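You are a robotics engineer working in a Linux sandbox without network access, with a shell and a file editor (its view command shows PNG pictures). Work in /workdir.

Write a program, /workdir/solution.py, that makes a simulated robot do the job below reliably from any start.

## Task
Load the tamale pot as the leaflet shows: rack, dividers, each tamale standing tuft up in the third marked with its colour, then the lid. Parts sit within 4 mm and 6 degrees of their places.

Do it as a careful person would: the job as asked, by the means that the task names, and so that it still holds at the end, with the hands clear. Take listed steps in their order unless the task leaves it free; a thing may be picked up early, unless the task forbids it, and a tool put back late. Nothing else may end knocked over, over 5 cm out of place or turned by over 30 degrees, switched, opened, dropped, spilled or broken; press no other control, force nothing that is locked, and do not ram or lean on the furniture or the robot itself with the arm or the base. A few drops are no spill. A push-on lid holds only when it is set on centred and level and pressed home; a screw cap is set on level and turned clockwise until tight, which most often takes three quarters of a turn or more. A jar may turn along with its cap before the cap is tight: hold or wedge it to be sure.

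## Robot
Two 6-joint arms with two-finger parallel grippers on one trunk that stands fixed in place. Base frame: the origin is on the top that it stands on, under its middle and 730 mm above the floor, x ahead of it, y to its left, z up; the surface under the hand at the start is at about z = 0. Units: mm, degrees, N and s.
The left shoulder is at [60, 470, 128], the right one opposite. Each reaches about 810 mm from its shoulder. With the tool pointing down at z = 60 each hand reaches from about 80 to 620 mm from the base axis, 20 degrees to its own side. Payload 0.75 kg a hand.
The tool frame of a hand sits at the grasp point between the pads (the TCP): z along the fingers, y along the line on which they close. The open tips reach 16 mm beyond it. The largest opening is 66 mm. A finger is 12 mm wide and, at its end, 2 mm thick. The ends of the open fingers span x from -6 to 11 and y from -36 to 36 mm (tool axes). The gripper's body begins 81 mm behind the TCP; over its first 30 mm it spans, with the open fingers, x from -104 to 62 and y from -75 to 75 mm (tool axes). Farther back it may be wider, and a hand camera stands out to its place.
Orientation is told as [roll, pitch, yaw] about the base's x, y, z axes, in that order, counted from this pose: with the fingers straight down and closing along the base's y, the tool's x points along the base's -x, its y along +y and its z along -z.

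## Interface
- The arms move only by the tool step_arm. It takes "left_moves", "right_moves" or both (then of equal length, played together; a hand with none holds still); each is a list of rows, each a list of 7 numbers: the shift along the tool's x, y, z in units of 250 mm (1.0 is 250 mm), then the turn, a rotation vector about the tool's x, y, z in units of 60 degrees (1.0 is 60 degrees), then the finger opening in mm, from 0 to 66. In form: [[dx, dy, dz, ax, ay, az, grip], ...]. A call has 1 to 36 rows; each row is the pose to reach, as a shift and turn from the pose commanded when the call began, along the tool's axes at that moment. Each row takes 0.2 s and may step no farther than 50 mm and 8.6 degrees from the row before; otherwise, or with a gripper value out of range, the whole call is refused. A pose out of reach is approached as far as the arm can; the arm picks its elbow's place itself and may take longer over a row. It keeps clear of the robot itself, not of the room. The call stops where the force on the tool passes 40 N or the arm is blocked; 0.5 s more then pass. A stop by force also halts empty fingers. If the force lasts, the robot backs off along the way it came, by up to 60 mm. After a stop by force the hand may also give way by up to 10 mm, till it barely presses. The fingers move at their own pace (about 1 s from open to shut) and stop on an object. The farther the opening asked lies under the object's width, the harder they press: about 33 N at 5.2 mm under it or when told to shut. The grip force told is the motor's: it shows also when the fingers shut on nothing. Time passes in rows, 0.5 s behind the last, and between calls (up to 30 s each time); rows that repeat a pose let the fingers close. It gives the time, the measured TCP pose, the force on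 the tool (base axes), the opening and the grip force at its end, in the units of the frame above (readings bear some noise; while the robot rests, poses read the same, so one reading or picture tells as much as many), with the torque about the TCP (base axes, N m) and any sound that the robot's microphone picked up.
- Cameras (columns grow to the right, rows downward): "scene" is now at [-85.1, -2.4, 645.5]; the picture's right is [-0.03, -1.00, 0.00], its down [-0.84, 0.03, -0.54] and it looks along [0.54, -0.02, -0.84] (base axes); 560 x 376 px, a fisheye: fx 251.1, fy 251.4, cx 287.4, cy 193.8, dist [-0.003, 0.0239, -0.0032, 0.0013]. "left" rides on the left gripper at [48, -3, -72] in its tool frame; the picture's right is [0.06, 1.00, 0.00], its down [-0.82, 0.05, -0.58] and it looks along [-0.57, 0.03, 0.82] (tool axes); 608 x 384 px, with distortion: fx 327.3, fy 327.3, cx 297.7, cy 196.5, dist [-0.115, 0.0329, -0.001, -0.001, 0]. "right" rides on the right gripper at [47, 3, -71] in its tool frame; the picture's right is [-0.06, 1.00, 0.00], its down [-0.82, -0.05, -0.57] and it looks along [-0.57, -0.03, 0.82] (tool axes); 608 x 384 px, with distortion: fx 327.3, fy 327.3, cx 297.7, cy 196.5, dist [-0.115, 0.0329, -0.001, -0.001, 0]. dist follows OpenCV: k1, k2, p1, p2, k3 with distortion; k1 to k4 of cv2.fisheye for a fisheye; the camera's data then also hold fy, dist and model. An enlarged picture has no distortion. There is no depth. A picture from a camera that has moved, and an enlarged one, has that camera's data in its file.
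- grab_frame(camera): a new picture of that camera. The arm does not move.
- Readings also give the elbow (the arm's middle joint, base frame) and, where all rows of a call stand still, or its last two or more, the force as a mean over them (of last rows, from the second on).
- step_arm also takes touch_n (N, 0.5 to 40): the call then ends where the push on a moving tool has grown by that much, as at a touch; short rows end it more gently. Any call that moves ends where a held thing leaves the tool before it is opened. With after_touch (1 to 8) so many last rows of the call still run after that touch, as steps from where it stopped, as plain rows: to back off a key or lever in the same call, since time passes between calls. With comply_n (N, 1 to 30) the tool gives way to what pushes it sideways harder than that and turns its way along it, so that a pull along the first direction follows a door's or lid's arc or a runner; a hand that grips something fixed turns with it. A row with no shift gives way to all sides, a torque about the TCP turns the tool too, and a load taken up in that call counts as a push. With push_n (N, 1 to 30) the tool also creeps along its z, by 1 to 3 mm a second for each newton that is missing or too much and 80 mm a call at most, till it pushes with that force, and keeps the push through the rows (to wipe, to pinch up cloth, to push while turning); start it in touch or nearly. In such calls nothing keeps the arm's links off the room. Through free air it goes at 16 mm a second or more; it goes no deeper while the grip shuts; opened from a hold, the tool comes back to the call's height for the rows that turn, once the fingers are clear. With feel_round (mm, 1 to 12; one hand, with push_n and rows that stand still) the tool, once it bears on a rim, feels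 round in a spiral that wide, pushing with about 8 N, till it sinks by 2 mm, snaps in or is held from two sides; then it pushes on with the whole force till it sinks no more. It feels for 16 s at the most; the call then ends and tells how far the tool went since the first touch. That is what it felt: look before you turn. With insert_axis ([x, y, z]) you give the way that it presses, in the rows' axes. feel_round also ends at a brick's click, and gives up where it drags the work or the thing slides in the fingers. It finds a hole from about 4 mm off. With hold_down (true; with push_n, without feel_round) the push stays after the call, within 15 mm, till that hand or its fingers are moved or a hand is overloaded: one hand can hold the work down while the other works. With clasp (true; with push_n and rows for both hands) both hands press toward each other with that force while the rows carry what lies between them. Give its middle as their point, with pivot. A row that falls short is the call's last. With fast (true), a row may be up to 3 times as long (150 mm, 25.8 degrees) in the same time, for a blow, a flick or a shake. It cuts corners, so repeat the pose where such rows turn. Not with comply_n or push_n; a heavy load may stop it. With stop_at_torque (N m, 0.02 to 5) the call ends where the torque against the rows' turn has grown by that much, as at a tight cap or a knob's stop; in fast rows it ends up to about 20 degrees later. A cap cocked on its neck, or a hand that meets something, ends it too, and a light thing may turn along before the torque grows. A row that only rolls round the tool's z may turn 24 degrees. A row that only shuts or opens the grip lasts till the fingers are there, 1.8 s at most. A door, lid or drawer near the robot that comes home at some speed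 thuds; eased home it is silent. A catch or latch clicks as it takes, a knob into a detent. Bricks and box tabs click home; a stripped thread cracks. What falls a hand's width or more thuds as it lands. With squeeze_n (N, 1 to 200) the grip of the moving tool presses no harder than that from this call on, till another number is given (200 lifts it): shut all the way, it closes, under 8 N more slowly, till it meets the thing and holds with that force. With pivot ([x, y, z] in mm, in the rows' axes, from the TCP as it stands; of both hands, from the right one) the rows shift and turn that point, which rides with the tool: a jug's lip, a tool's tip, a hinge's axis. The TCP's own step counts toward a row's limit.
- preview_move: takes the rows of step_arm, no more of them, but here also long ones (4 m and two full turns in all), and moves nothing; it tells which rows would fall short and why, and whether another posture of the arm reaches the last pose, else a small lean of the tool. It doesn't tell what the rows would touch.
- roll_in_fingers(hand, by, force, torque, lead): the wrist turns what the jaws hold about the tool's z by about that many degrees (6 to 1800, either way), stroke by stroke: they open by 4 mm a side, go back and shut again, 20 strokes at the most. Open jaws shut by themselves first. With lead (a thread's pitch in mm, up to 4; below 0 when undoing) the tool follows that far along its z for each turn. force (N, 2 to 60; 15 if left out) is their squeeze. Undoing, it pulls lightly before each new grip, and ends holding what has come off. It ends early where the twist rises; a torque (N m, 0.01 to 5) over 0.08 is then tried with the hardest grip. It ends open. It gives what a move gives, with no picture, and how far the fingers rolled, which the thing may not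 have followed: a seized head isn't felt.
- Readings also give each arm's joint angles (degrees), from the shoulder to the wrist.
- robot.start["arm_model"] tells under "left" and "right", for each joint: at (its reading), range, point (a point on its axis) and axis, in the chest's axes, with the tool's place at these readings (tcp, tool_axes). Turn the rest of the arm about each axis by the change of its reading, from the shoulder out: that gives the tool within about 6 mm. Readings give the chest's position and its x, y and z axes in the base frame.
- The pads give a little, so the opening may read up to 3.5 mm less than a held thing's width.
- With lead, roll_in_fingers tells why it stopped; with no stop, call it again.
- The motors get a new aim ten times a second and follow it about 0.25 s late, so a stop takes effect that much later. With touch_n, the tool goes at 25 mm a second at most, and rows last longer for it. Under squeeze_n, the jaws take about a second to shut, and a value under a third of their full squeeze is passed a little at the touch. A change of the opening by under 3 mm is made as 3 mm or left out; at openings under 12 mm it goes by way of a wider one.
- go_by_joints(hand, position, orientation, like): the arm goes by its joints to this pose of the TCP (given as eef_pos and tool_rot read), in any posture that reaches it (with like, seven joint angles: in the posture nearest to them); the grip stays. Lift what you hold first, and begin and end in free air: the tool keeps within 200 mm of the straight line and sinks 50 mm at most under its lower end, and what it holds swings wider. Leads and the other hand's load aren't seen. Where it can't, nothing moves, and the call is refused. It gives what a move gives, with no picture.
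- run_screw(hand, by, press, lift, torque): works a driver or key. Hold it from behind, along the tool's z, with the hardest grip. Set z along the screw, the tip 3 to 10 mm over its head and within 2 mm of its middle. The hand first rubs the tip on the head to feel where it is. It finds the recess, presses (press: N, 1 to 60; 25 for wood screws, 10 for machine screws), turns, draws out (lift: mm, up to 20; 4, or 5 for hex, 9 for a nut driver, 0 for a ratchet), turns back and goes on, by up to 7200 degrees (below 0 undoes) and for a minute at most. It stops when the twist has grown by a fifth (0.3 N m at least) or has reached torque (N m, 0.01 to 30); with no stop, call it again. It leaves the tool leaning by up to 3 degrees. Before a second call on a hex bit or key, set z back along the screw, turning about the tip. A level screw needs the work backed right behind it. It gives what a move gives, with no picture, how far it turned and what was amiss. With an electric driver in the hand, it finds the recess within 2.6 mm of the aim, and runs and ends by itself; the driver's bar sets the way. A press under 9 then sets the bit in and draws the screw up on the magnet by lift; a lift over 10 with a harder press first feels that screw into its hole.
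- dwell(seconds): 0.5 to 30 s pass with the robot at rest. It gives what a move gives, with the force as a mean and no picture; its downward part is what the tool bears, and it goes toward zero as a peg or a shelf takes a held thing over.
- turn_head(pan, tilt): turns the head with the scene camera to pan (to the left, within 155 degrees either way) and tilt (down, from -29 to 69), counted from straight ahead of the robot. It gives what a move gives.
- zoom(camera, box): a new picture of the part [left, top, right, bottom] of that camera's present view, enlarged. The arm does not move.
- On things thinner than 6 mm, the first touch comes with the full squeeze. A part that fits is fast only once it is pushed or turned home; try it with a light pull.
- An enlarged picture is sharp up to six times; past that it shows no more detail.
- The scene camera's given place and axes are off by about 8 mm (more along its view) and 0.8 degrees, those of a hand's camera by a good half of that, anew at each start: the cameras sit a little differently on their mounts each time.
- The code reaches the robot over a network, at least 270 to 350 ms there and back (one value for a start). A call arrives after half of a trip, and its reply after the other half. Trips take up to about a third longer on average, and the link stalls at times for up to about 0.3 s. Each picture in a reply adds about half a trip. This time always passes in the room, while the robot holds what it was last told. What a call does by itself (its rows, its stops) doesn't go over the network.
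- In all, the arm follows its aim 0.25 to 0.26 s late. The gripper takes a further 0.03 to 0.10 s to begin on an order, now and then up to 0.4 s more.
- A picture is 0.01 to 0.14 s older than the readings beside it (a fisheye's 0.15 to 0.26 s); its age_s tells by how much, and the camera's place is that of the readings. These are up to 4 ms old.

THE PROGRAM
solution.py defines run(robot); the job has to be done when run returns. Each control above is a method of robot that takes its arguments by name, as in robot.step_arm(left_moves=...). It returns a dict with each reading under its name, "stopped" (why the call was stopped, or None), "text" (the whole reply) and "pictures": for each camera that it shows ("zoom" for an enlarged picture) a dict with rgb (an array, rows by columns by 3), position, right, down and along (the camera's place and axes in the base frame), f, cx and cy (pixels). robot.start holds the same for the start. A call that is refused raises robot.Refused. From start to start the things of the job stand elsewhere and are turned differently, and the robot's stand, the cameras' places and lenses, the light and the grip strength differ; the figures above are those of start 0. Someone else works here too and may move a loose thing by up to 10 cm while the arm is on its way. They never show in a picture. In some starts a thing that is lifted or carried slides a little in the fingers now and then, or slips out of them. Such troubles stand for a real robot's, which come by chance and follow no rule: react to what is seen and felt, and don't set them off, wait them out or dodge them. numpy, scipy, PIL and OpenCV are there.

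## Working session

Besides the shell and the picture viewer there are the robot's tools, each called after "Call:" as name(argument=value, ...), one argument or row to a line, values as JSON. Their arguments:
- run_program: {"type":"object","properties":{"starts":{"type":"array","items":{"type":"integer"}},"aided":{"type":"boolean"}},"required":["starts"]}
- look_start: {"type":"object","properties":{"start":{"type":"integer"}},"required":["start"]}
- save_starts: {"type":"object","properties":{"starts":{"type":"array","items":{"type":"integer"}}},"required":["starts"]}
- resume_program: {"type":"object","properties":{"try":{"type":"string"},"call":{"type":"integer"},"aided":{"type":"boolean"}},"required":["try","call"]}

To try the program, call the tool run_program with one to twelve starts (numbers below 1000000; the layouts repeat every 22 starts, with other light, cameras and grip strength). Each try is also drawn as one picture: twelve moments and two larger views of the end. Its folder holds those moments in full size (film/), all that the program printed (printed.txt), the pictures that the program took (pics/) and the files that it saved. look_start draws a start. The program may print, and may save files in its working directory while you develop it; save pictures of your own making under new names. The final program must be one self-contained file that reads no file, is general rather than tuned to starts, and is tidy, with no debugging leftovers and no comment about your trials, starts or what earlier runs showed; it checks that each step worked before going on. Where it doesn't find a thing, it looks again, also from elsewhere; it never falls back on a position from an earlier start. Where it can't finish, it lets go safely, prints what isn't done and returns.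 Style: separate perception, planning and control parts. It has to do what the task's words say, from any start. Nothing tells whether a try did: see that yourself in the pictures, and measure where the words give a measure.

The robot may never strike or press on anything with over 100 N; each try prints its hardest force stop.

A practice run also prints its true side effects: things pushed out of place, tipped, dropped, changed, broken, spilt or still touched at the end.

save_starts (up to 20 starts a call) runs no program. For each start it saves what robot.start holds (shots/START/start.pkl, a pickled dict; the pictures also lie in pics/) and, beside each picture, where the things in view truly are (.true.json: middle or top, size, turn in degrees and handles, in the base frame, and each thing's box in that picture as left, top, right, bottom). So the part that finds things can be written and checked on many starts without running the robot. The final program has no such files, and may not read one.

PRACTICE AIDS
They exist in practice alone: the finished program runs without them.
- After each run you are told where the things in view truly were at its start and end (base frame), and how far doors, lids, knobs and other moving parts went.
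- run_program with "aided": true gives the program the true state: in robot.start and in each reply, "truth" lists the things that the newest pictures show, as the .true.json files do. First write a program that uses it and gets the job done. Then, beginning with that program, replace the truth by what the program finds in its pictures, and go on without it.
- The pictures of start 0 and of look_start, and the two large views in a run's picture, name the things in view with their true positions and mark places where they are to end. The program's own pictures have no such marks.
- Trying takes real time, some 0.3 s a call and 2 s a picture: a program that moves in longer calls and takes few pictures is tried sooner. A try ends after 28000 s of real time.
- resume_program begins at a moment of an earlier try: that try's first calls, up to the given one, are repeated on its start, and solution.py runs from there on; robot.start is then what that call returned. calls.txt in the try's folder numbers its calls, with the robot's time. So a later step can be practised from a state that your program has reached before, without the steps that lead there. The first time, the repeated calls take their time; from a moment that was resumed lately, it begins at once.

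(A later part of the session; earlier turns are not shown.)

View /workdir/runs/002_start1/pics/000_scene.png

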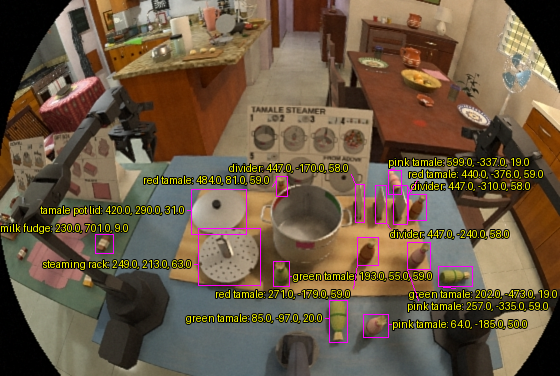

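```bash
cd /workdir; python3 -c "
import json
for s in range(20):
    d={}
    for c in ['scene','left','right']:
        for t in json.load(open(f'shots/{s}/pics/000_{c}.true.json'))['things']:
            d[(t['name'],tuple(t['centre']))]=t
    print('== start',s)
    for k,t in d.items():
        print('  ',t['name'],t['centre'],t['size'],t['yaw'],t['tilt'],t['foot_top_z'],{a:b for a,b in t.items() if a not in ('name','centre','size','yaw','tilt','foot_top_z','box')})
"
```

```text
== start 0
   steaming rack [200.0, 234.0, 61.0] [176.0, 176.0, 108.0] -173.0 5 [-4.0, 125.0] {}
   divider [447.0, -170.0, 58.0] [83.0, 2.0, 98.0] 0.0 2 [9.0, 107.0] {}
   divider [447.0, -240.0, 58.0] [83.0, 2.0, 98.0] 0.0 2 [9.0, 107.0] {}
   divider [447.0, -310.0, 58.0] [83.0, 2.0, 98.0] 0.0 2 [9.0, 107.0] {}
   green tamale [313.0, -466.0, 19.0] [39.0, 39.0, 100.0] -179.0 90 [-5.0, 43.0] {}
   green tamale [76.0, -336.0, 20.0] [39.0, 39.0, 100.0] 90.0 90 [-4.0, 43.0] {}
   green tamale [309.0, -312.0, 59.0] [39.0, 39.0, 100.0] -20.0 0 [9.0, 109.0] {}
   red tamale [122.0, -119.0, 50.0] [39.0, 39.0, 100.0] -177.0 0 [0.0, 100.0] {}
   red tamale [477.0, -85.0, 59.0] [39.0, 39.0, 100.0] 92.0 0 [9.0, 109.0] {}
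   red tamale [474.0, -378.0, 59.0] [39.0, 39.0, 100.0] 99.0 0 [9.0, 109.0] {}
   pink tamale [61.0, -251.0, 50.0] [39.0, 39.0, 100.0] 36.0 0 [0.0, 100.0] {}
   pink tamale [263.0, -248.0, 59.0] [39.0, 39.0, 100.0] -169.0 0 [9.0, 109.0] {}
   pink tamale [342.0, -242.0, 59.0] [39.0, 39.0, 100.0] -74.0 0 [9.0, 109.0] {}
   tamale pot lid [485.0, 336.0, 31.0] [190.0, 190.0, 43.0] 13.0 0 [9.0, 52.0] {}
   milk fudge [230.0, 701.0, 9.0] [58.0, 34.0, 17.0] 176.0 0 [0.0, 17.0] {}
== start 1
   steaming rack [249.0, 213.0, 63.0] [176.0, 176.0, 108.0] -90.0 0 [9.0, 117.0] {}
   divider [447.0, -170.0, 58.0] [83.0, 2.0, 98.0] 0.0 2 [9.0, 107.0] {}
   divider [447.0, -240.0, 58.0] [83.0, 2.0, 98.0] 0.0 2 [9.0, 107.0] {}
   divider [447.0, -310.0, 58.0] [83.0, 2.0, 98.0] 0.0 2 [9.0, 107.0] {}
   green tamale [193.0, 55.0, 59.0] [39.0, 39.0, 100.0] 25.0 0 [9.0, 109.0] {}
   green tamale [85.0, -97.0, 20.0] [39.0, 39.0, 100.0] -89.0 90 [-7.0, 47.0] {}
   green tamale [202.0, -473.0, 19.0] [39.0, 39.0, 100.0] 0.0 90 [-5.0, 43.0] {}
   red tamale [271.0, -179.0, 59.0] [39.0, 39.0, 100.0] -20.0 0 [9.0, 109.0] {}
   red tamale [484.0, 81.0, 59.0] [39.0, 39.0, 100.0] -4.0 0 [9.0, 109.0] {}
   red tamale [440.0, -376.0, 59.0] [39.0, 39.0, 100.0] -53.0 0 [9.0, 109.0] {}
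   pink tamale [64.0, -185.0, 50.0] [39.0, 39.0, 100.0] -97.0 0 [0.0, 100.0] {}
   pink tamale [257.0, -335.0, 59.0] [39.0, 39.0, 100.0] 145.0 0 [9.0, 109.0] {}
   pink tamale [599.0, -337.0, 19.0] [39.0, 39.0, 100.0] 94.0 90 [-5.0, 43.0] {}
   tamale pot lid [420.0, 290.0, 31.0] [190.0, 190.0, 43.0] -90.0 0 [9.0, 52.0] {}
   milk fudge [230.0, 701.0, 9.0] [58.0, 34.0, 17.0] 176.0 0 [0.0, 17.0] {}
== start 2
   steaming rack [249.0, 213.0, 63.0] [176.0, 176.0, 108.0] -90.0 0 [9.0, 117.0] {}
   divider [447.0, -170.0, 58.0] [83.0, 2.0, 98.0] 0.0 2 [9.0, 107.0] {}
   divider [447.0, -240.0, 58.0] [83.0, 2.0, 98.0] 0.0 2 [9.0, 107.0] {}
   divider [447.0, -310.0, 58.0] [83.0, 2.0, 98.0] 0.0 2 [9.0, 107.0] {}
   green tamale [265.0, -270.0, 59.0] [39.0, 39.0, 100.0] -34.0 0 [9.0, 109.0] {}
   green tamale [304.0, -388.0, 59.0] [39.0, 39.0, 100.0] -150.0 0 [9.0, 109.0] {}
   green tamale [-2.0, -226.0, 50.0] [39.0, 39.0, 100.0] -42.0 0 [0.0, 100.0] {}
   red tamale [168.0, -236.0, 59.0] [39.0, 39.0, 100.0] 78.0 0 [9.0, 109.0] {}
   red tamale [365.0, -178.0, 59.0] [39.0, 39.0, 100.0] 155.0 0 [9.0, 109.0] {}
   red tamale [425.0, -412.0, 50.0] [39.0, 39.0, 100.0] 128.0 0 [0.0, 100.0] {}
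   pink tamale [62.0, -107.0, 50.0] [39.0, 39.0, 100.0] -156.0 0 [0.0, 100.0] {}
   pink tamale [102.0, 15.0, 50.0] [39.0, 39.0, 100.0] 172.0 0 [0.0, 100.0] {}
   pink tamale [342.0, -242.0, 59.0] [39.0, 39.0, 100.0] -74.0 0 [9.0, 109.0] {}
   tamale pot lid [420.0, 290.0, 31.0] [190.0, 190.0, 43.0] -90.0 0 [9.0, 52.0] {}
   milk fudge [230.0, 701.0, 9.0] [58.0, 34.0, 17.0] 176.0 0 [0.0, 17.0] {}
   coconut bar [90.0, 691.0, 9.0] [58.0, 34.0, 17.0] -175.0 0 [0.0, 17.0] {}
== start 3
   steaming rack [198.0, 280.0, 61.0] [176.0, 176.0, 108.0] 177.0 5 [-4.0, 125.0] {}
   divider [447.0, -170.0, 58.0] [83.0, 2.0, 98.0] 0.0 2 [9.0, 107.0] {}
   divider [447.0, -240.0, 58.0] [83.0, 2.0, 98.0] 0.0 2 [9.0, 107.0] {}
   divider [447.0, -310.0, 58.0] [83.0, 2.0, 98.0] 0.0 2 [9.0, 107.0] {}
   green tamale [79.0, -55.0, 19.0] [39.0, 39.0, 100.0] 89.0 90 [-5.0, 43.0] {}
   green tamale [160.0, 45.0, 59.0] [39.0, 39.0, 100.0] -142.0 0 [9.0, 109.0] {}
   green tamale [81.0, -162.0, 50.0] [39.0, 39.0, 100.0] -66.0 0 [0.0, 100.0] {}
   red tamale [249.0, -376.0, 59.0] [39.0, 39.0, 100.0] 91.0 0 [9.0, 109.0] {}
   red tamale [478.0, -118.0, 59.0] [39.0, 39.0, 100.0] -14.0 0 [9.0, 109.0] {}
   red tamale [359.0, -252.0, 59.0] [39.0, 39.0, 100.0] -100.0 0 [9.0, 109.0] {}
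   pink tamale [176.0, -256.0, 59.0] [39.0, 39.0, 100.0] 154.0 0 [9.0, 109.0] {}
   pink tamale [260.0, -263.0, 59.0] [39.0, 39.0, 100.0] -62.0 0 [9.0, 109.0] {}
   pink tamale [458.0, -372.0, 59.0] [39.0, 39.0, 100.0] -180.0 0 [9.0, 109.0] {}
   tamale pot lid [498.0, 351.0, 31.0] [190.0, 190.0, 43.0] 0.0 0 [9.0, 52.0] {}
   milk fudge [230.0, 701.0, 9.0] [58.0, 34.0, 17.0] 176.0 0 [0.0, 17.0] {}
   coconut bar [90.0, 691.0, 9.0] [58.0, 34.0, 17.0] -175.0 0 [0.0, 17.0] {}
== start 4
   steaming rack [198.0, 292.0, 61.0] [176.0, 176.0, 108.0] -78.0 5 [-1.0, 122.0] {}
   divider [447.0, -170.0, 58.0] [83.0, 2.0, 98.0] 0.0 2 [9.0, 107.0] {}
   divider [447.0, -240.0, 58.0] [83.0, 2.0, 98.0] 0.0 2 [9.0, 107.0] {}
   divider [447.0, -310.0, 58.0] [83.0, 2.0, 98.0] 0.0 2 [9.0, 107.0] {}
   green tamale [205.0, -118.0, 59.0] [39.0, 39.0, 100.0] -3.0 0 [9.0, 109.0] {}
   green tamale [202.0, -378.0, 59.0] [39.0, 39.0, 100.0] 140.0 0 [9.0, 109.0] {}
   green tamale [266.0, -218.0, 59.0] [39.0, 39.0, 100.0] 35.0 0 [9.0, 109.0] {}
   red tamale [127.0, 35.0, 50.0] [39.0, 39.0, 100.0] -12.0 0 [0.0, 100.0] {}
   red tamale [342.0, -172.0, 59.0] [39.0, 39.0, 100.0] 98.0 0 [9.0, 109.0] {}
   red tamale [347.0, -366.0, 59.0] [39.0, 39.0, 100.0] -30.0 0 [9.0, 109.0] {}
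   pink tamale [163.0, -286.0, 59.0] [39.0, 39.0, 100.0] -88.0 0 [9.0, 109.0] {}
   pink tamale [84.0, -191.0, 19.0] [39.0, 39.0, 100.0] -92.0 90 [-9.0, 46.0] {}
   pink tamale [315.0, -288.0, 59.0] [39.0, 39.0, 100.0] -34.0 0 [9.0, 109.0] {}
   tamale pot lid [420.0, 290.0, 31.0] [190.0, 190.0, 43.0] -90.0 0 [9.0, 52.0] {}
   milk fudge [230.0, 701.0, 9.0] [58.0, 34.0, 17.0] 176.0 0 [0.0, 17.0] {}
   tamale pot [332.0, -2.0, 80.0] [242.0, 188.0, 142.0] -90.0 0 [9.0, 151.0] {}
== start 5
   steaming rack [181.0, 281.0, 61.0] [176.0, 176.0, 108.0] 154.0 5 [-4.0, 125.0] {}
   divider [447.0, -170.0, 58.0] [83.0, 2.0, 98.0] 0.0 2 [9.0, 107.0] {}
   divider [447.0, -240.0, 58.0] [83.0, 2.0, 98.0] 0.0 2 [9.0, 107.0] {}
   divider [447.0, -310.0, 58.0] [83.0, 2.0, 98.0] 0.0 2 [9.0, 107.0] {}
   green tamale [116.0, -7.0, 50.0] [39.0, 39.0, 100.0] -61.0 0 [0.0, 100.0] {}
   green tamale [15.0, -159.0, 50.0] [39.0, 39.0, 100.0] 105.0 0 [0.0, 100.0] {}
   green tamale [230.0, -467.0, 19.0] [39.0, 39.0, 100.0] -179.0 90 [-9.0, 46.0] {}
   red tamale [67.0, -75.0, 50.0] [39.0, 39.0, 100.0] 99.0 0 [0.0, 100.0] {}
   red tamale [342.0, -172.0, 59.0] [39.0, 39.0, 100.0] 98.0 0 [9.0, 109.0] {}
   red tamale [502.0, -361.0, 59.0] [39.0, 39.0, 100.0] 34.0 0 [9.0, 109.0] {}
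   pink tamale [218.0, -292.0, 59.0] [39.0, 39.0, 100.0] 119.0 0 [9.0, 109.0] {}
   pink tamale [200.0, -224.0, 59.0] [39.0, 39.0, 100.0] -121.0 0 [9.0, 109.0] {}
   pink tamale [329.0, -337.0, 59.0] [39.0, 39.0, 100.0] -87.0 0 [9.0, 109.0] {}
   tamale pot lid [465.0, 363.0, 31.0] [190.0, 190.0, 43.0] -28.0 0 [9.0, 52.0] {}
   milk fudge [230.0, 701.0, 9.0] [58.0, 34.0, 17.0] 176.0 0 [0.0, 17.0] {}
   coconut bar [90.0, 691.0, 9.0] [58.0, 34.0, 17.0] -175.0 0 [0.0, 17.0] {}
== start 6
   steaming rack [177.0, 282.0, 58.0] [176.0, 176.0, 108.0] -31.0 4 [-6.0, 121.0] {}
   divider [447.0, -170.0, 58.0] [83.0, 2.0, 98.0] 0.0 2 [9.0, 107.0] {}
   divider [447.0, -240.0, 58.0] [83.0, 2.0, 98.0] 0.0 2 [9.0, 107.0] {}
   divider [447.0, -310.0, 58.0] [83.0, 2.0, 98.0] 0.0 2 [9.0, 107.0] {}
   green tamale [32.0, -87.0, 50.0] [39.0, 39.0, 100.0] -80.0 0 [0.0, 100.0] {}
   green tamale [248.0, -253.0, 59.0] [39.0, 39.0, 100.0] -43.0 0 [9.0, 109.0] {}
   green tamale [266.0, -376.0, 59.0] [39.0, 39.0, 100.0] 165.0 0 [9.0, 109.0] {}
   red tamale [73.0, -274.0, 19.0] [39.0, 39.0, 100.0] 90.0 90 [-5.0, 43.0] {}
   red tamale [467.0, 88.0, 59.0] [39.0, 39.0, 100.0] -157.0 0 [9.0, 109.0] {}
   red tamale [445.0, -379.0, 59.0] [39.0, 39.0, 100.0] -138.0 0 [9.0, 109.0] {}
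   pink tamale [199.0, -354.0, 59.0] [39.0, 39.0, 100.0] -171.0 0 [9.0, 109.0] {}
   pink tamale [182.0, 51.0, 59.0] [39.0, 39.0, 100.0] -51.0 0 [9.0, 109.0] {}
   pink tamale [363.0, -386.0, 59.0] [39.0, 39.0, 100.0] -96.0 0 [9.0, 109.0] {}
   tamale pot lid [420.0, 290.0, 31.0] [190.0, 190.0, 43.0] -90.0 0 [9.0, 52.0] {}
   milk fudge [230.0, 701.0, 9.0] [58.0, 34.0, 17.0] 176.0 0 [0.0, 17.0] {}
== start 7
   steaming rack [249.0, 213.0, 63.0] [176.0, 176.0, 108.0] -90.0 0 [9.0, 117.0] {}
   divider [447.0, -170.0, 58.0] [83.0, 2.0, 98.0] 0.0 2 [9.0, 107.0] {}
   divider [447.0, -240.0, 58.0] [83.0, 2.0, 98.0] 0.0 2 [9.0, 107.0] {}
   divider [447.0, -310.0, 58.0] [83.0, 2.0, 98.0] 0.0 2 [9.0, 107.0] {}
   green tamale [118.0, -203.0, 50.0] [39.0, 39.0, 100.0] 110.0 0 [0.0, 100.0] {}
   green tamale [189.0, -120.0, 59.0] [39.0, 39.0, 100.0] 58.0 0 [9.0, 109.0] {}
   green tamale [118.0, -307.0, 50.0] [39.0, 39.0, 100.0] -89.0 0 [0.0, 100.0] {}
   red tamale [265.0, -468.0, 20.0] [39.0, 39.0, 100.0] -180.0 90 [-7.0, 46.0] {}
   red tamale [350.0, -196.0, 59.0] [39.0, 39.0, 100.0] -160.0 0 [9.0, 109.0] {}
   red tamale [443.0, -375.0, 59.0] [39.0, 39.0, 100.0] -148.0 0 [9.0, 109.0] {}
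   pink tamale [66.0, -77.0, 50.0] [39.0, 39.0, 100.0] 46.0 0 [0.0, 100.0] {}
   pink tamale [82.0, 70.0, 19.0] [39.0, 39.0, 100.0] -88.0 90 [-5.0, 43.0] {}
   pink tamale [318.0, -292.0, 59.0] [39.0, 39.0, 100.0] -10.0 0 [9.0, 109.0] {}
   tamale pot lid [492.0, 359.0, 31.0] [190.0, 190.0, 43.0] 71.0 0 [9.0, 52.0] {}
   milk fudge [230.0, 701.0, 9.0] [58.0, 34.0, 17.0] 176.0 0 [0.0, 17.0] {}
   coconut bar [90.0, 691.0, 9.0] [58.0, 34.0, 17.0] -175.0 0 [0.0, 17.0] {}
== start 8
   steaming rack [165.0, 263.0, 61.0] [176.0, 176.0, 108.0] 162.0 5 [-4.0, 125.0] {}
   divider [447.0, -170.0, 58.0] [83.0, 2.0, 98.0] 0.0 2 [9.0, 107.0] {}
   divider [447.0, -240.0, 58.0] [83.0, 2.0, 98.0] 0.0 2 [9.0, 107.0] {}
   divider [447.0, -310.0, 58.0] [83.0, 2.0, 98.0] 0.0 2 [9.0, 107.0] {}
   green tamale [190.0, -122.0, 59.0] [39.0, 39.0, 100.0] 119.0 0 [9.0, 109.0] {}
   green tamale [33.0, -204.0, 50.0] [39.0, 39.0, 100.0] 174.0 0 [0.0, 100.0] {}
   green tamale [262.0, -473.0, 19.0] [39.0, 39.0, 100.0] 5.0 90 [-5.0, 43.0] {}
   red tamale [273.0, -242.0, 59.0] [39.0, 39.0, 100.0] -52.0 0 [9.0, 109.0] {}
   red tamale [342.0, -172.0, 59.0] [39.0, 39.0, 100.0] 98.0 0 [9.0, 109.0] {}
   red tamale [528.0, -470.0, 20.0] [39.0, 39.0, 100.0] 179.0 90 [-8.0, 47.0] {}
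   pink tamale [172.0, -319.0, 59.0] [39.0, 39.0, 100.0] -103.0 0 [9.0, 109.0] {}
   pink tamale [193.0, -252.0, 59.0] [39.0, 39.0, 100.0] -55.0 0 [9.0, 109.0] {}
   pink tamale [342.0, -242.0, 59.0] [39.0, 39.0, 100.0] -74.0 0 [9.0, 109.0] {}
   tamale pot lid [420.0, 290.0, 31.0] [190.0, 190.0, 43.0] -90.0 0 [9.0, 52.0] {}
   milk fudge [230.0, 701.0, 9.0] [58.0, 34.0, 17.0] 176.0 0 [0.0, 17.0] {}
== start 9
   steaming rack [227.0, 270.0, 63.0] [176.0, 176.0, 108.0] -72.0 0 [9.0, 117.0] {}
   divider [447.0, -170.0, 58.0] [83.0, 2.0, 98.0] 0.0 2 [9.0, 107.0] {}
   divider [447.0, -240.0, 58.0] [83.0, 2.0, 98.0] 0.0 2 [9.0, 107.0] {}
   divider [447.0, -310.0, 58.0] [83.0, 2.0, 98.0] 0.0 2 [9.0, 107.0] {}
   green tamale [54.0, -306.0, 50.0] [39.0, 39.0, 100.0] -164.0 0 [0.0, 100.0] {}
   green tamale [230.0, -474.0, 19.0] [39.0, 39.0, 100.0] 4.0 90 [-5.0, 43.0] {}
   green tamale [90.0, 27.0, 50.0] [39.0, 39.0, 100.0] -34.0 0 [0.0, 100.0] {}
   red tamale [31.0, -120.0, 50.0] [39.0, 39.0, 100.0] -28.0 0 [0.0, 100.0] {}
   red tamale [342.0, -172.0, 59.0] [39.0, 39.0, 100.0] 98.0 0 [9.0, 109.0] {}
   red tamale [321.0, -376.0, 59.0] [39.0, 39.0, 100.0] -62.0 0 [9.0, 109.0] {}
   pink tamale [203.0, -274.0, 59.0] [39.0, 39.0, 100.0] 103.0 0 [9.0, 109.0] {}
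   pink tamale [184.0, -26.0, 59.0] [39.0, 39.0, 100.0] -135.0 0 [9.0, 109.0] {}
   pink tamale [325.0, -288.0, 59.0] [39.0, 39.0, 100.0] 71.0 0 [9.0, 109.0] {}
   tamale pot lid [475.0, 372.0, 31.0] [190.0, 190.0, 43.0] 69.0 0 [9.0, 52.0] {}
   tamale pot [332.0, -2.0, 80.0] [242.0, 188.0, 142.0] -90.0 0 [9.0, 151.0] {}
   steamer board [337.0, -2.0, 14.0] [780.0, 360.0, 27.0] -90.0 0 [0.0, 27.0] {}
== start 10
   steaming rack [249.0, 213.0, 63.0] [176.0, 176.0, 108.0] -90.0 0 [9.0, 117.0] {}
   divider [447.0, -170.0, 58.0] [83.0, 2.0, 98.0] 0.0 2 [9.0, 107.0] {}
   divider [447.0, -240.0, 58.0] [83.0, 2.0, 98.0] 0.0 2 [9.0, 107.0] {}
   divider [447.0, -310.0, 58.0] [83.0, 2.0, 98.0] 0.0 2 [9.0, 107.0] {}
   green tamale [73.0, -138.0, 20.0] [39.0, 39.0, 100.0] -90.0 90 [-2.0, 41.0] {}
   green tamale [63.0, -265.0, 50.0] [39.0, 39.0, 100.0] 114.0 0 [0.0, 100.0] {}
   green tamale [163.0, -52.0, 59.0] [39.0, 39.0, 100.0] 74.0 0 [9.0, 109.0] {}
   red tamale [-8.0, -261.0, 50.0] [39.0, 39.0, 100.0] -163.0 0 [0.0, 100.0] {}
   red tamale [462.0, -48.0, 59.0] [39.0, 39.0, 100.0] 175.0 0 [9.0, 109.0] {}
   red tamale [358.0, -358.0, 59.0] [39.0, 39.0, 100.0] -77.0 0 [9.0, 109.0] {}
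   pink tamale [249.0, -382.0, 59.0] [39.0, 39.0, 100.0] 139.0 0 [9.0, 109.0] {}
   pink tamale [272.0, -172.0, 59.0] [39.0, 39.0, 100.0] -121.0 0 [9.0, 109.0] {}
   pink tamale [342.0, -242.0, 59.0] [39.0, 39.0, 100.0] -74.0 0 [9.0, 109.0] {}
   tamale pot lid [420.0, 290.0, 31.0] [190.0, 190.0, 43.0] -90.0 0 [9.0, 52.0] {}
   milk fudge [230.0, 701.0, 9.0] [58.0, 34.0, 17.0] 176.0 0 [0.0, 17.0] {}
   tamale pot [332.0, -2.0, 80.0] [242.0, 188.0, 142.0] -90.0 0 [9.0, 151.0] {}
== start 11
   steaming rack [177.0, 242.0, 61.0] [176.0, 176.0, 108.0] -83.0 5 [-1.0, 122.0] {}
   divider [447.0, -170.0, 58.0] [83.0, 2.0, 98.0] 0.0 2 [9.0, 107.0] {}
   divider [447.0, -240.0, 58.0] [83.0, 2.0, 98.0] 0.0 2 [9.0, 107.0] {}
   divider [447.0, -310.0, 58.0] [83.0, 2.0, 98.0] 0.0 2 [9.0, 107.0] {}
   green tamale [94.0, -174.0, 50.0] [39.0, 39.0, 100.0] 96.0 0 [0.0, 100.0] {}
   green tamale [259.0, -207.0, 59.0] [39.0, 39.0, 100.0] -98.0 0 [9.0, 109.0] {}
   green tamale [272.0, -312.0, 59.0] [39.0, 39.0, 100.0] 4.0 0 [9.0, 109.0] {}
   red tamale [74.0, -306.0, 50.0] [39.0, 39.0, 100.0] 85.0 0 [0.0, 100.0] {}
   red tamale [450.0, -472.0, 20.0] [39.0, 39.0, 100.0] -2.0 90 [-5.0, 44.0] {}
   pink tamale [271.0, -378.0, 59.0] [39.0, 39.0, 100.0] 98.0 0 [9.0, 109.0] {}
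   pink tamale [201.0, -380.0, 59.0] [39.0, 39.0, 100.0] 124.0 0 [9.0, 109.0] {}
   pink tamale [353.0, -274.0, 59.0] [39.0, 39.0, 100.0] -155.0 0 [9.0, 109.0] {}
   tamale pot lid [420.0, 290.0, 31.0] [190.0, 190.0, 43.0] -90.0 0 [9.0, 52.0] {}
   milk fudge [230.0, 701.0, 9.0] [58.0, 34.0, 17.0] 176.0 0 [0.0, 17.0] {}
   tamale pot [332.0, -2.0, 80.0] [242.0, 188.0, 142.0] -90.0 0 [9.0, 151.0] {}
   coconut bar [90.0, 691.0, 9.0] [58.0, 34.0, 17.0] -175.0 0 [0.0, 17.0] {}
== start 12
   steaming rack [167.0, 268.0, 58.0] [176.0, 176.0, 108.0] 98.0 4 [-3.0, 118.0] {}
   divider [447.0, -170.0, 58.0] [83.0, 2.0, 98.0] 0.0 2 [9.0, 107.0] {}
   divider [447.0, -240.0, 58.0] [83.0, 2.0, 98.0] 0.0 2 [9.0, 107.0] {}
   divider [447.0, -310.0, 58.0] [83.0, 2.0, 98.0] 0.0 2 [9.0, 107.0] {}
   green tamale [189.0, -142.0, 59.0] [39.0, 39.0, 100.0] 127.0 0 [9.0, 109.0] {}
   green tamale [249.0, -247.0, 59.0] [39.0, 39.0, 100.0] -69.0 0 [9.0, 109.0] {}
   green tamale [72.0, -311.0, 20.0] [39.0, 39.0, 100.0] -88.0 90 [-4.0, 43.0] {}
   red tamale [175.0, 4.0, 59.0] [39.0, 39.0, 100.0] 44.0 0 [9.0, 109.0] {}
   red tamale [342.0, -172.0, 59.0] [39.0, 39.0, 100.0] 98.0 0 [9.0, 109.0] {}
   red tamale [363.0, -358.0, 59.0] [39.0, 39.0, 100.0] 69.0 0 [9.0, 109.0] {}
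   pink tamale [49.0, -128.0, 50.0] [39.0, 39.0, 100.0] -97.0 0 [0.0, 100.0] {}
   pink tamale [272.0, -172.0, 59.0] [39.0, 39.0, 100.0] -121.0 0 [9.0, 109.0] {}
   pink tamale [446.0, -363.0, 59.0] [39.0, 39.0, 100.0] 160.0 0 [9.0, 109.0] {}
   tamale pot lid [420.0, 290.0, 31.0] [190.0, 190.0, 43.0] -90.0 0 [9.0, 52.0] {}
   milk fudge [230.0, 701.0, 9.0] [58.0, 34.0, 17.0] 176.0 0 [0.0, 17.0] {}
   coconut bar [90.0, 691.0, 9.0] [58.0, 34.0, 17.0] -175.0 0 [0.0, 17.0] {}
== start 13
   steaming rack [249.0, 213.0, 63.0] [176.0, 176.0, 108.0] -90.0 0 [9.0, 117.0] {}
   divider [447.0, -170.0, 58.0] [83.0, 2.0, 98.0] 0.0 2 [9.0, 107.0] {}
   divider [447.0, -240.0, 58.0] [83.0, 2.0, 98.0] 0.0 2 [9.0, 107.0] {}
   divider [447.0, -310.0, 58.0] [83.0, 2.0, 98.0] 0.0 2 [9.0, 107.0] {}
   green tamale [229.0, -466.0, 19.0] [39.0, 39.0, 100.0] 179.0 90 [-9.0, 46.0] {}
   green tamale [297.0, -235.0, 59.0] [39.0, 39.0, 100.0] 140.0 0 [9.0, 109.0] {}
   green tamale [79.0, -161.0, 50.0] [39.0, 39.0, 100.0] -41.0 0 [0.0, 100.0] {}
   red tamale [178.0, -98.0, 59.0] [39.0, 39.0, 100.0] 101.0 0 [9.0, 109.0] {}
   red tamale [476.0, -114.0, 59.0] [39.0, 39.0, 100.0] 60.0 0 [9.0, 109.0] {}
   red tamale [593.0, -350.0, 19.0] [39.0, 39.0, 100.0] 92.0 90 [-5.0, 43.0] {}
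   pink tamale [87.0, 49.0, 50.0] [39.0, 39.0, 100.0] -63.0 0 [0.0, 100.0] {}
   pink tamale [293.0, -319.0, 59.0] [39.0, 39.0, 100.0] 144.0 0 [9.0, 109.0] {}
   pink tamale [432.0, -366.0, 59.0] [39.0, 39.0, 100.0] -59.0 0 [9.0, 109.0] {}
   tamale pot lid [420.0, 290.0, 31.0] [190.0, 190.0, 43.0] -90.0 0 [9.0, 52.0] {}
   milk fudge [230.0, 701.0, 9.0] [58.0, 34.0, 17.0] 176.0 0 [0.0, 17.0] {}
   tamale pot [332.0, -2.0, 80.0] [242.0, 188.0, 142.0] -90.0 0 [9.0, 151.0] {}
== start 14
   steaming rack [218.0, 244.0, 63.0] [176.0, 176.0, 108.0] 5.0 0 [9.0, 117.0] {}
   divider [447.0, -170.0, 58.0] [83.0, 2.0, 98.0] 0.0 2 [9.0, 107.0] {}
   divider [447.0, -240.0, 58.0] [83.0, 2.0, 98.0] 0.0 2 [9.0, 107.0] {}
   divider [447.0, -310.0, 58.0] [83.0, 2.0, 98.0] 0.0 2 [9.0, 107.0] {}
   green tamale [23.0, -164.0, 50.0] [39.0, 39.0, 100.0] 171.0 0 [0.0, 100.0] {}
   green tamale [262.0, -475.0, 19.0] [39.0, 39.0, 100.0] 176.0 90 [-9.0, 46.0] {}
   green tamale [201.0, -51.0, 59.0] [39.0, 39.0, 100.0] -172.0 0 [9.0, 109.0] {}
   red tamale [200.0, -172.0, 59.0] [39.0, 39.0, 100.0] -144.0 0 [9.0, 109.0] {}
   red tamale [480.0, -92.0, 59.0] [39.0, 39.0, 100.0] -161.0 0 [9.0, 109.0] {}
   red tamale [495.0, -352.0, 59.0] [39.0, 39.0, 100.0] 84.0 0 [9.0, 109.0] {}
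   pink tamale [251.0, -251.0, 59.0] [39.0, 39.0, 100.0] -145.0 0 [9.0, 109.0] {}
   pink tamale [60.0, -98.0, 50.0] [39.0, 39.0, 100.0] 153.0 0 [0.0, 100.0] {}
   pink tamale [368.0, -286.0, 59.0] [39.0, 39.0, 100.0] 4.0 0 [9.0, 109.0] {}
   tamale pot lid [452.0, 325.0, 31.0] [190.0, 190.0, 43.0] -89.0 0 [9.0, 52.0] {}
   tamale pot [332.0, -2.0, 80.0] [242.0, 188.0, 142.0] -90.0 0 [9.0, 151.0] {}
   milk fudge [230.0, 701.0, 9.0] [58.0, 34.0, 17.0] 176.0 0 [0.0, 17.0] {}
== start 15
   steaming rack [249.0, 213.0, 63.0] [176.0, 176.0, 108.0] -90.0 0 [9.0, 117.0] {}
   divider [447.0, -170.0, 58.0] [83.0, 2.0, 98.0] 0.0 2 [9.0, 107.0] {}
   divider [447.0, -240.0, 58.0] [83.0, 2.0, 98.0] 0.0 2 [9.0, 107.0] {}
   divider [447.0, -310.0, 58.0] [83.0, 2.0, 98.0] 0.0 2 [9.0, 107.0] {}
   green tamale [262.0, -268.0, 59.0] [39.0, 39.0, 100.0] 159.0 0 [9.0, 109.0] {}
   green tamale [197.0, -77.0, 59.0] [39.0, 39.0, 100.0] 136.0 0 [9.0, 109.0] {}
   green tamale [71.0, -136.0, 20.0] [39.0, 39.0, 100.0] 90.0 90 [-5.0, 45.0] {}
   red tamale [174.0, -240.0, 59.0] [39.0, 39.0, 100.0] 13.0 0 [9.0, 109.0] {}
   red tamale [466.0, 90.0, 59.0] [39.0, 39.0, 100.0] -77.0 0 [9.0, 109.0] {}
   red tamale [274.0, -476.0, 20.0] [39.0, 39.0, 100.0] 0.0 90 [-6.0, 45.0] {}
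   pink tamale [174.0, -324.0, 59.0] [39.0, 39.0, 100.0] 164.0 0 [9.0, 109.0] {}
   pink tamale [203.0, -478.0, 19.0] [39.0, 39.0, 100.0] -5.0 90 [-5.0, 43.0] {}
   pink tamale [376.0, -476.0, 19.0] [39.0, 39.0, 100.0] -176.0 90 [-5.0, 43.0] {}
   tamale pot lid [420.0, 290.0, 31.0] [190.0, 190.0, 43.0] -90.0 0 [9.0, 52.0] {}
   milk fudge [230.0, 701.0, 9.0] [58.0, 34.0, 17.0] 176.0 0 [0.0, 17.0] {}
   tamale pot [332.0, -2.0, 80.0] [242.0, 188.0, 142.0] -90.0 0 [9.0, 151.0] {}
== start 16
   steaming rack [162.0, 276.0, 60.0] [176.0, 176.0, 108.0] -127.0 5 [-2.0, 122.0] {}
   divider [447.0, -170.0, 58.0] [83.0, 2.0, 98.0] 0.0 2 [9.0, 107.0] {}
   divider [447.0, -240.0, 58.0] [83.0, 2.0, 98.0] 0.0 2 [9.0, 107.0] {}
   divider [447.0, -310.0, 58.0] [83.0, 2.0, 98.0] 0.0 2 [9.0, 107.0] {}
   green tamale [78.0, -118.0, 19.0] [39.0, 39.0, 100.0] -83.0 90 [-5.0, 43.0] {}
   green tamale [66.0, -258.0, 50.0] [39.0, 39.0, 100.0] 102.0 0 [0.0, 100.0] {}
   green tamale [66.0, -82.0, 50.0] [39.0, 39.0, 100.0] 159.0 0 [0.0, 100.0] {}
   red tamale [276.0, -324.0, 59.0] [39.0, 39.0, 100.0] -27.0 0 [9.0, 109.0] {}
   red tamale [477.0, 112.0, 59.0] [39.0, 39.0, 100.0] -55.0 0 [9.0, 109.0] {}
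   red tamale [355.0, -412.0, 50.0] [39.0, 39.0, 100.0] -128.0 0 [0.0, 100.0] {}
   pink tamale [191.0, -344.0, 59.0] [39.0, 39.0, 100.0] 49.0 0 [9.0, 109.0] {}
   pink tamale [308.0, -182.0, 59.0] [39.0, 39.0, 100.0] 13.0 0 [9.0, 109.0] {}
   pink tamale [342.0, -242.0, 59.0] [39.0, 39.0, 100.0] -74.0 0 [9.0, 109.0] {}
   tamale pot lid [490.0, 351.0, 31.0] [190.0, 190.0, 43.0] -161.0 0 [9.0, 52.0] {}
   milk fudge [230.0, 701.0, 9.0] [58.0, 34.0, 17.0] 176.0 0 [0.0, 17.0] {}
   tamale pot [332.0, -2.0, 80.0] [242.0, 188.0, 142.0] -90.0 0 [9.0, 151.0] {}
== start 17
   steaming rack [162.0, 248.0, 58.0] [176.0, 176.0, 108.0] 99.0 4 [-3.0, 118.0] {}
   divider [447.0, -170.0, 58.0] [83.0, 2.0, 98.0] 0.0 2 [9.0, 107.0] {}
   divider [447.0, -240.0, 58.0] [83.0, 2.0, 98.0] 0.0 2 [9.0, 107.0] {}
   divider [447.0, -310.0, 58.0] [83.0, 2.0, 98.0] 0.0 2 [9.0, 107.0] {}
   green tamale [218.0, -203.0, 59.0] [39.0, 39.0, 100.0] 30.0 0 [9.0, 109.0] {}
   green tamale [167.0, -102.0, 59.0] [39.0, 39.0, 100.0] 115.0 0 [9.0, 109.0] {}
   green tamale [60.0, -205.0, 50.0] [39.0, 39.0, 100.0] 73.0 0 [0.0, 100.0] {}
   red tamale [215.0, -466.0, 19.0] [39.0, 39.0, 100.0] 1.0 90 [-9.0, 46.0] {}
   red tamale [332.0, -374.0, 59.0] [39.0, 39.0, 100.0] -32.0 0 [9.0, 109.0] {}
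   pink tamale [296.0, -167.0, 59.0] [39.0, 39.0, 100.0] -179.0 0 [9.0, 109.0] {}
   pink tamale [178.0, 78.0, 59.0] [39.0, 39.0, 100.0] 37.0 0 [9.0, 109.0] {}
   pink tamale [423.0, -477.0, 20.0] [39.0, 39.0, 100.0] -179.0 90 [-8.0, 47.0] {}
   tamale pot lid [410.0, 350.0, 31.0] [190.0, 190.0, 43.0] -23.0 0 [9.0, 52.0] {}
   milk fudge [230.0, 701.0, 9.0] [58.0, 34.0, 17.0] 176.0 0 [0.0, 17.0] {}
   coconut bar [90.0, 691.0, 9.0] [58.0, 34.0, 17.0] -175.0 0 [0.0, 17.0] {}
== start 18
   steaming rack [187.0, 251.0, 61.0] [176.0, 176.0, 108.0] 150.0 5 [-4.0, 125.0] {}
   divider [447.0, -170.0, 58.0] [83.0, 2.0, 98.0] 0.0 2 [9.0, 107.0] {}
   divider [447.0, -240.0, 58.0] [83.0, 2.0, 98.0] 0.0 2 [9.0, 107.0] {}
   divider [447.0, -310.0, 58.0] [83.0, 2.0, 98.0] 0.0 2 [9.0, 107.0] {}
   green tamale [164.0, -220.0, 59.0] [39.0, 39.0, 100.0] -69.0 0 [9.0, 109.0] {}
   green tamale [177.0, -13.0, 59.0] [39.0, 39.0, 100.0] -69.0 0 [9.0, 109.0] {}
   green tamale [167.0, -106.0, 59.0] [39.0, 39.0, 100.0] 29.0 0 [9.0, 109.0] {}
   red tamale [276.0, -230.0, 59.0] [39.0, 39.0, 100.0] 64.0 0 [9.0, 109.0] {}
   red tamale [482.0, -26.0, 59.0] [39.0, 39.0, 100.0] 35.0 0 [9.0, 109.0] {}
   red tamale [445.0, -376.0, 59.0] [39.0, 39.0, 100.0] 49.0 0 [9.0, 109.0] {}
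   pink tamale [187.0, -334.0, 59.0] [39.0, 39.0, 100.0] 161.0 0 [9.0, 109.0] {}
   pink tamale [190.0, 55.0, 59.0] [39.0, 39.0, 100.0] -75.0 0 [9.0, 109.0] {}
   pink tamale [323.0, -370.0, 59.0] [39.0, 39.0, 100.0] -63.0 0 [9.0, 109.0] {}
   tamale pot lid [420.0, 290.0, 31.0] [190.0, 190.0, 43.0] -90.0 0 [9.0, 52.0] {}
   milk fudge [230.0, 701.0, 9.0] [58.0, 34.0, 17.0] 176.0 0 [0.0, 17.0] {}
   coconut bar [90.0, 691.0, 9.0] [58.0, 34.0, 17.0] -175.0 0 [0.0, 17.0] {}
== start 19
   steaming rack [249.0, 213.0, 63.0] [176.0, 176.0, 108.0] -90.0 0 [9.0, 117.0] {}
   divider [447.0, -170.0, 58.0] [83.0, 2.0, 98.0] 0.0 2 [9.0, 107.0] {}
   divider [447.0, -240.0, 58.0] [83.0, 2.0, 98.0] 0.0 2 [9.0, 107.0] {}
   divider [447.0, -310.0, 58.0] [83.0, 2.0, 98.0] 0.0 2 [9.0, 107.0] {}
   green tamale [173.0, 72.0, 59.0] [39.0, 39.0, 100.0] -4.0 0 [9.0, 109.0] {}
   green tamale [6.0, -263.0, 50.0] [39.0, 39.0, 100.0] -138.0 0 [0.0, 100.0] {}
   green tamale [254.0, -327.0, 59.0] [39.0, 39.0, 100.0] -150.0 0 [9.0, 109.0] {}
   red tamale [90.0, -54.0, 50.0] [39.0, 39.0, 100.0] 115.0 0 [0.0, 100.0] {}
   red tamale [483.0, -113.0, 59.0] [39.0, 39.0, 100.0] 88.0 0 [9.0, 109.0] {}
   red tamale [342.0, -312.0, 59.0] [39.0, 39.0, 100.0] 145.0 0 [9.0, 109.0] {}
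   pink tamale [94.0, -297.0, 50.0] [39.0, 39.0, 100.0] -152.0 0 [0.0, 100.0] {}
   pink tamale [82.0, 105.0, 50.0] [39.0, 39.0, 100.0] 44.0 0 [0.0, 100.0] {}
   pink tamale [287.0, -470.0, 20.0] [39.0, 39.0, 100.0] 1.0 90 [-8.0, 47.0] {}
   tamale pot lid [420.0, 290.0, 31.0] [190.0, 190.0, 43.0] -90.0 0 [9.0, 52.0] {}
   milk fudge [230.0, 701.0, 9.0] [58.0, 34.0, 17.0] 176.0 0 [0.0, 17.0] {}
   tamale pot [332.0, -2.0, 80.0] [242.0, 188.0, 142.0] -90.0 0 [9.0, 151.0] {}
```

Call:
save_starts(
  starts=[20,21,22,23,24,25,26,27,28,29,30,31,32,33,34,35,36,37,38,39],
)

```text
shots/20: start.pkl, pics/000_scene.true.json, pics/000_right.true.json, pics/000_left.true.json
shots/21: start.pkl, pics/000_scene.true.json, pics/000_right.true.json, pics/000_left.true.json
shots/22: start.pkl, pics/000_scene.true.json, pics/000_right.true.json, pics/000_left.true.json
shots/23: start.pkl, pics/000_scene.true.json, pics/000_right.true.json, pics/000_left.true.json
shots/24: start.pkl, pics/000_scene.true.json, pics/000_right.true.json, pics/000_left.true.json
shots/25: start.pkl, pics/000_scene.true.json, pics/000_right.true.json, pics/000_left.true.json
shots/26: start.pkl, pics/000_scene.true.json, pics/000_right.true.json, pics/000_left.true.json
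shots/27: start.pkl, pics/000_scene.true.json, pics/000_right.true.json, pics/000_left.true.json
shots/28: start.pkl, pics/000_scene.true.json, pics/000_right.true.json, pics/000_left.true.json
shots/29: start.pkl, pics/000_scene.true.json, pics/000_right.true.json, pics/000_left.true.json
shots/30: start.pkl, pics/000_scene.true.json, pics/000_right.true.json, pics/000_left.true.json
shots/31: start.pkl, pics/000_scene.true.json, pics/000_right.true.json, pics/000_left.true.json
shots/32: start.pkl, pics/000_scene.true.json, pics/000_right.true.json, pics/000_left.true.json
shots/33: start.pkl, pics/000_scene.true.json, pics/000_right.true.json, pics/000_left.true.json
shots/34: start.pkl, pics/000_scene.true.json, pics/000_right.true.json, pics/000_left.true.json
shots/35: start.pkl, pics/000_scene.true.json, pics/000_right.true.json, pics/000_left.true.json
shots/36: start.pkl, pics/000_scene.true.json, pics/000_right.true.json, pics/000_left.true.json
shots/37: start.pkl, pics/000_scene.true.json, pics/000_right.true.json, pics/000_left.true.json
shots/38: start.pkl, pics/000_scene.true.json, pics/000_right.true.json, pics/000_left.true.json
shots/39: start.pkl, pics/000_scene.true.json, pics/000_right.true.json, pics/000_left.true.json
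```

```bash
cd /workdir; cat > solution.py <<'EOF'
import numpy as np
from PIL import Image
def run(robot):
    print(robot.start['text'])
    print(robot.start.get('truth'))
    for name, box in [('leaflet',[205,50,345,150]),('pot',[225,120,345,230]),('rack',[160,180,260,270]),('div',[290,115,410,215]),('tam',[340,170,450,285]),('lid',[150,120,240,190])]:
        r = robot.zoom(camera='scene', box=box)
        print(name, r['text'], {k:(v if k!='rgb' else v.shape) for k,v in r['pictures']['zoom'].items()})
EOF
```

```text
(no output)
```

Call:
run_program(
  starts=[0],
  aided=true,
)

```text
start 0: the program ran to its end; ended at 3 s after 6 calls; force stops 0; side effects: none; picture: runs/004_start0/film.png
truly, at the start (base frame, mm): steaming rack middle [200.0, 234.0, 61.0], turned -173.0 degrees; divider middle [447.0, -170.0, 58.0], turned 0.0 degrees; divider middle [447.0, -240.0, 58.0], turned 0.0 degrees; divider middle [447.0, -310.0, 58.0], turned 0.0 degrees; green tamale middle [313.0, -466.0, 19.0], turned -179.0 degrees; green tamale middle [76.0, -336.0, 20.0], turned 90.0 degrees; green tamale middle [309.0, -312.0, 59.0], turned -20.0 degrees; red tamale middle [122.0, -119.0, 50.0], turned -177.0 degrees; red tamale middle [477.0, -85.0, 59.0], turned 92.0 degrees; red tamale middle [474.0, -378.0, 59.0], turned 99.0 degrees; pink tamale middle [61.0, -251.0, 50.0], turned 36.0 degrees; pink tamale middle [263.0, -248.0, 59.0], turned -169.0 degrees; pink tamale middle [342.0, -242.0, 59.0], turned -74.0 degrees; tamale pot lid middle [485.0, 336.0, 31.0], turned 13.0 degrees; milk fudge middle [230.0, 701.0, 9.0], turned 176.0 degrees
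truly, at the end (base frame, mm): steaming rack middle [200.0, 234.0, 61.0], turned -173.0 degrees; divider middle [447.0, -170.0, 58.0], turned 0.0 degrees; divider middle [447.0, -240.0, 58.0], turned 0.0 degrees; divider middle [447.0, -310.0, 58.0], turned 0.0 degrees; green tamale middle [313.0, -466.0, 19.0], turned -179.0 degrees; green tamale middle [76.0, -336.0, 20.0], turned 90.0 degrees; green tamale middle [309.0, -312.0, 59.0], turned -20.0 degrees; red tamale middle [122.0, -119.0, 50.0], turned -177.0 degrees; red tamale middle [477.0, -85.0, 59.0], turned 92.0 degrees; red tamale middle [474.0, -378.0, 59.0], turned 99.0 degrees; pink tamale middle [61.0, -251.0, 50.0], turned 36.0 degrees; pink tamale middle [263.0, -248.0, 59.0], turned -169.0 degrees; pink tamale middle [342.0, -242.0, 59.0], turned -74.0 degrees; tamale pot lid middle [485.0, 336.0, 31.0], turned 13.0 degrees; milk fudge middle [230.0, 701.0, 9.0], turned 176.0 degrees
 'centre': [61.0, -251.0, 50.0], 'size': [39.0, 39.0, 100.0], 'yaw': 36.0, 'tilt': 0, 'foot_top_z': [0.0, 100.0]}, {'name': 'pink tamale', 'centre': [263.0, -248.0, 59.0], 'size': [39.0, 39.0, 100.0], 'yaw': -169.0, 'tilt': 0, 'foot_top_z': [9.0, 109.0]}, {'name': 'pink tamale', 'centre': [342.0, -242.0, 59.0], 'size': [39.0, 39.0, 100.0], 'yaw': -74.0, 'tilt': 0, 'foot_top_z': [9.0, 109.0]}, {'name': 'tamale pot lid', 'centre': [485.0, 336.0, 31.0], 'size': [190.0, 190.0, 43.0], 'yaw': 13.0, 'tilt': 0, 'foot_top_z': [9.0, 52.0]}, {'name': 'milk fudge', 'centre': [230.0, 701.0, 9.0], 'size': [58.0, 34.0, 17.0], 'yaw': 176.0, 'tilt': 0, 'foot_top_z': [0.0, 17.0]}]
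leaflet 3.44 times; it has an f, cx and cy of its own {'position': array([-85.1,  -2.4, 645.5]), 'right': array([-0.0316, -0.9995,  0.    ]), 'down': array([-0.8442,  0.0267, -0.5353]), 'along': array([ 0.535 , -0.0169, -0.8447]), 'f': 865.0, 'cx': 332.3, 'cy': 645.6, 'age_s': 0.245, 'rgb': (560, 560, 3)}
pot 4.44 times; it has an f, cx and cy of its own {'position': array([-85.1,  -2.4, 645.5]), 'right': array([-0.0317, -0.9995,  0.    ]), 'down': array([-0.8442,  0.0267, -0.5353]), 'along': array([ 0.535 , -0.0169, -0.8447]), 'f': 1115.0, 'cx': 291.4, 'cy': 369.5, 'age_s': 0.238, 'rgb': (560, 560, 3)}
rack 4.80 times; it has an f, cx and cy of its own {'position': array([-85.1,  -2.4, 645.5]), 'right': array([-0.0317, -0.9995,  0.    ]), 'down': array([-0.8442,  0.0267, -0.5353]), 'along': array([ 0.535 , -0.0169, -0.8447]), 'f': 1204.8, 'cx': 692.0, 'cy': 109.2, 'age_s': 0.242, 'rgb': (560, 560, 3)}
div 4.13 times; it has an f, cx and cy of its own {'position': array([-85.1,  -2.4, 645.5]), 'right': array([-0.0317, -0.9995,  0.    ]), 'down': array([-0.8442,  0.0267, -0.5353]), 'along': array([ 0.535 , -0.0169, -0.8447]), 'f': 1037.7, 'cx': -11.2, 'cy': 415.5, 'age_s': 0.241, 'rgb': (560, 560, 3)}
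tam 3.84 times; it has an f, cx and cy of its own {'position': array([-85.1,  -2.4, 645.5]), 'right': array([-0.0317, -0.9995,  0.    ]), 'down': array([-0.8442,  0.0267, -0.5353]), 'along': array([ 0.535 , -0.0169, -0.8447]), 'f': 964.5, 'cx': -206.0, 'cy': 118.6, 'age_s': 0.245, 'rgb': (560, 560, 3)}
lid 5.10 times; it has an f, cx and cy of its own {'position': array([-85.1,  -2.4, 645.5]), 'right': array([-0.0317, -0.9995,  0.    ]), 'down': array([-0.8442,  0.0267, -0.5353]), 'along': array([ 0.535 , -0.0169, -0.8447]), 'f': 1280.0, 'cx': 804.6, 'cy': 505.5, 'age_s': 0.241, 'rgb': (560, 560, 3)}
```

```bash
cd /workdir; ls -R runs/004_start0 | head -40; cat runs/004_start0/calls.txt; python3 -c "
from PIL import Image
import glob
fs=sorted(glob.glob('runs/004_start0/pics/*zoom*.png'))
print(fs)
W=Image.new('RGB',(560*3,560*2))
for i,f in enumerate(fs): W.paste(Image.open(f),(560*(i%3),560*(i//3)))
W.save('/tmp/m.png')
"
```

```text
runs/004_start0:
calls.txt
film
film.png
pics
printed.txt
solution.py

runs/004_start0/film:
00_0s.png
01_0s.png
02_0s.png
03_0s.png
04_0s.png
05_0s.png
06_3s.png
07_3s.png
08_3s.png
09_3s.png
10_3s.png
11_3s.png

runs/004_start0/pics:
000_left.json
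000_left.png
000_right.json
000_right.png
000_scene.json
000_scene.png
001_zoom.json
001_zoom.png
002_zoom.json
002_zoom.png
003_zoom.json
003_zoom.png
004_zoom.json
004_zoom.png
005_zoom.json
005_zoom.png
006_zoom.json
1 0.2 s zoom
2 0.7 s zoom
3 1.2 s zoom
4 1.7 s zoom
5 2.2 s zoom
6 2.7 s zoom
['runs/004_start0/pics/001_zoom.png', 'runs/004_start0/pics/002_zoom.png', 'runs/004_start0/pics/003_zoom.png', 'runs/004_start0/pics/004_zoom.png', 'runs/004_start0/pics/005_zoom.png', 'runs/004_start0/pics/006_zoom.png']
```

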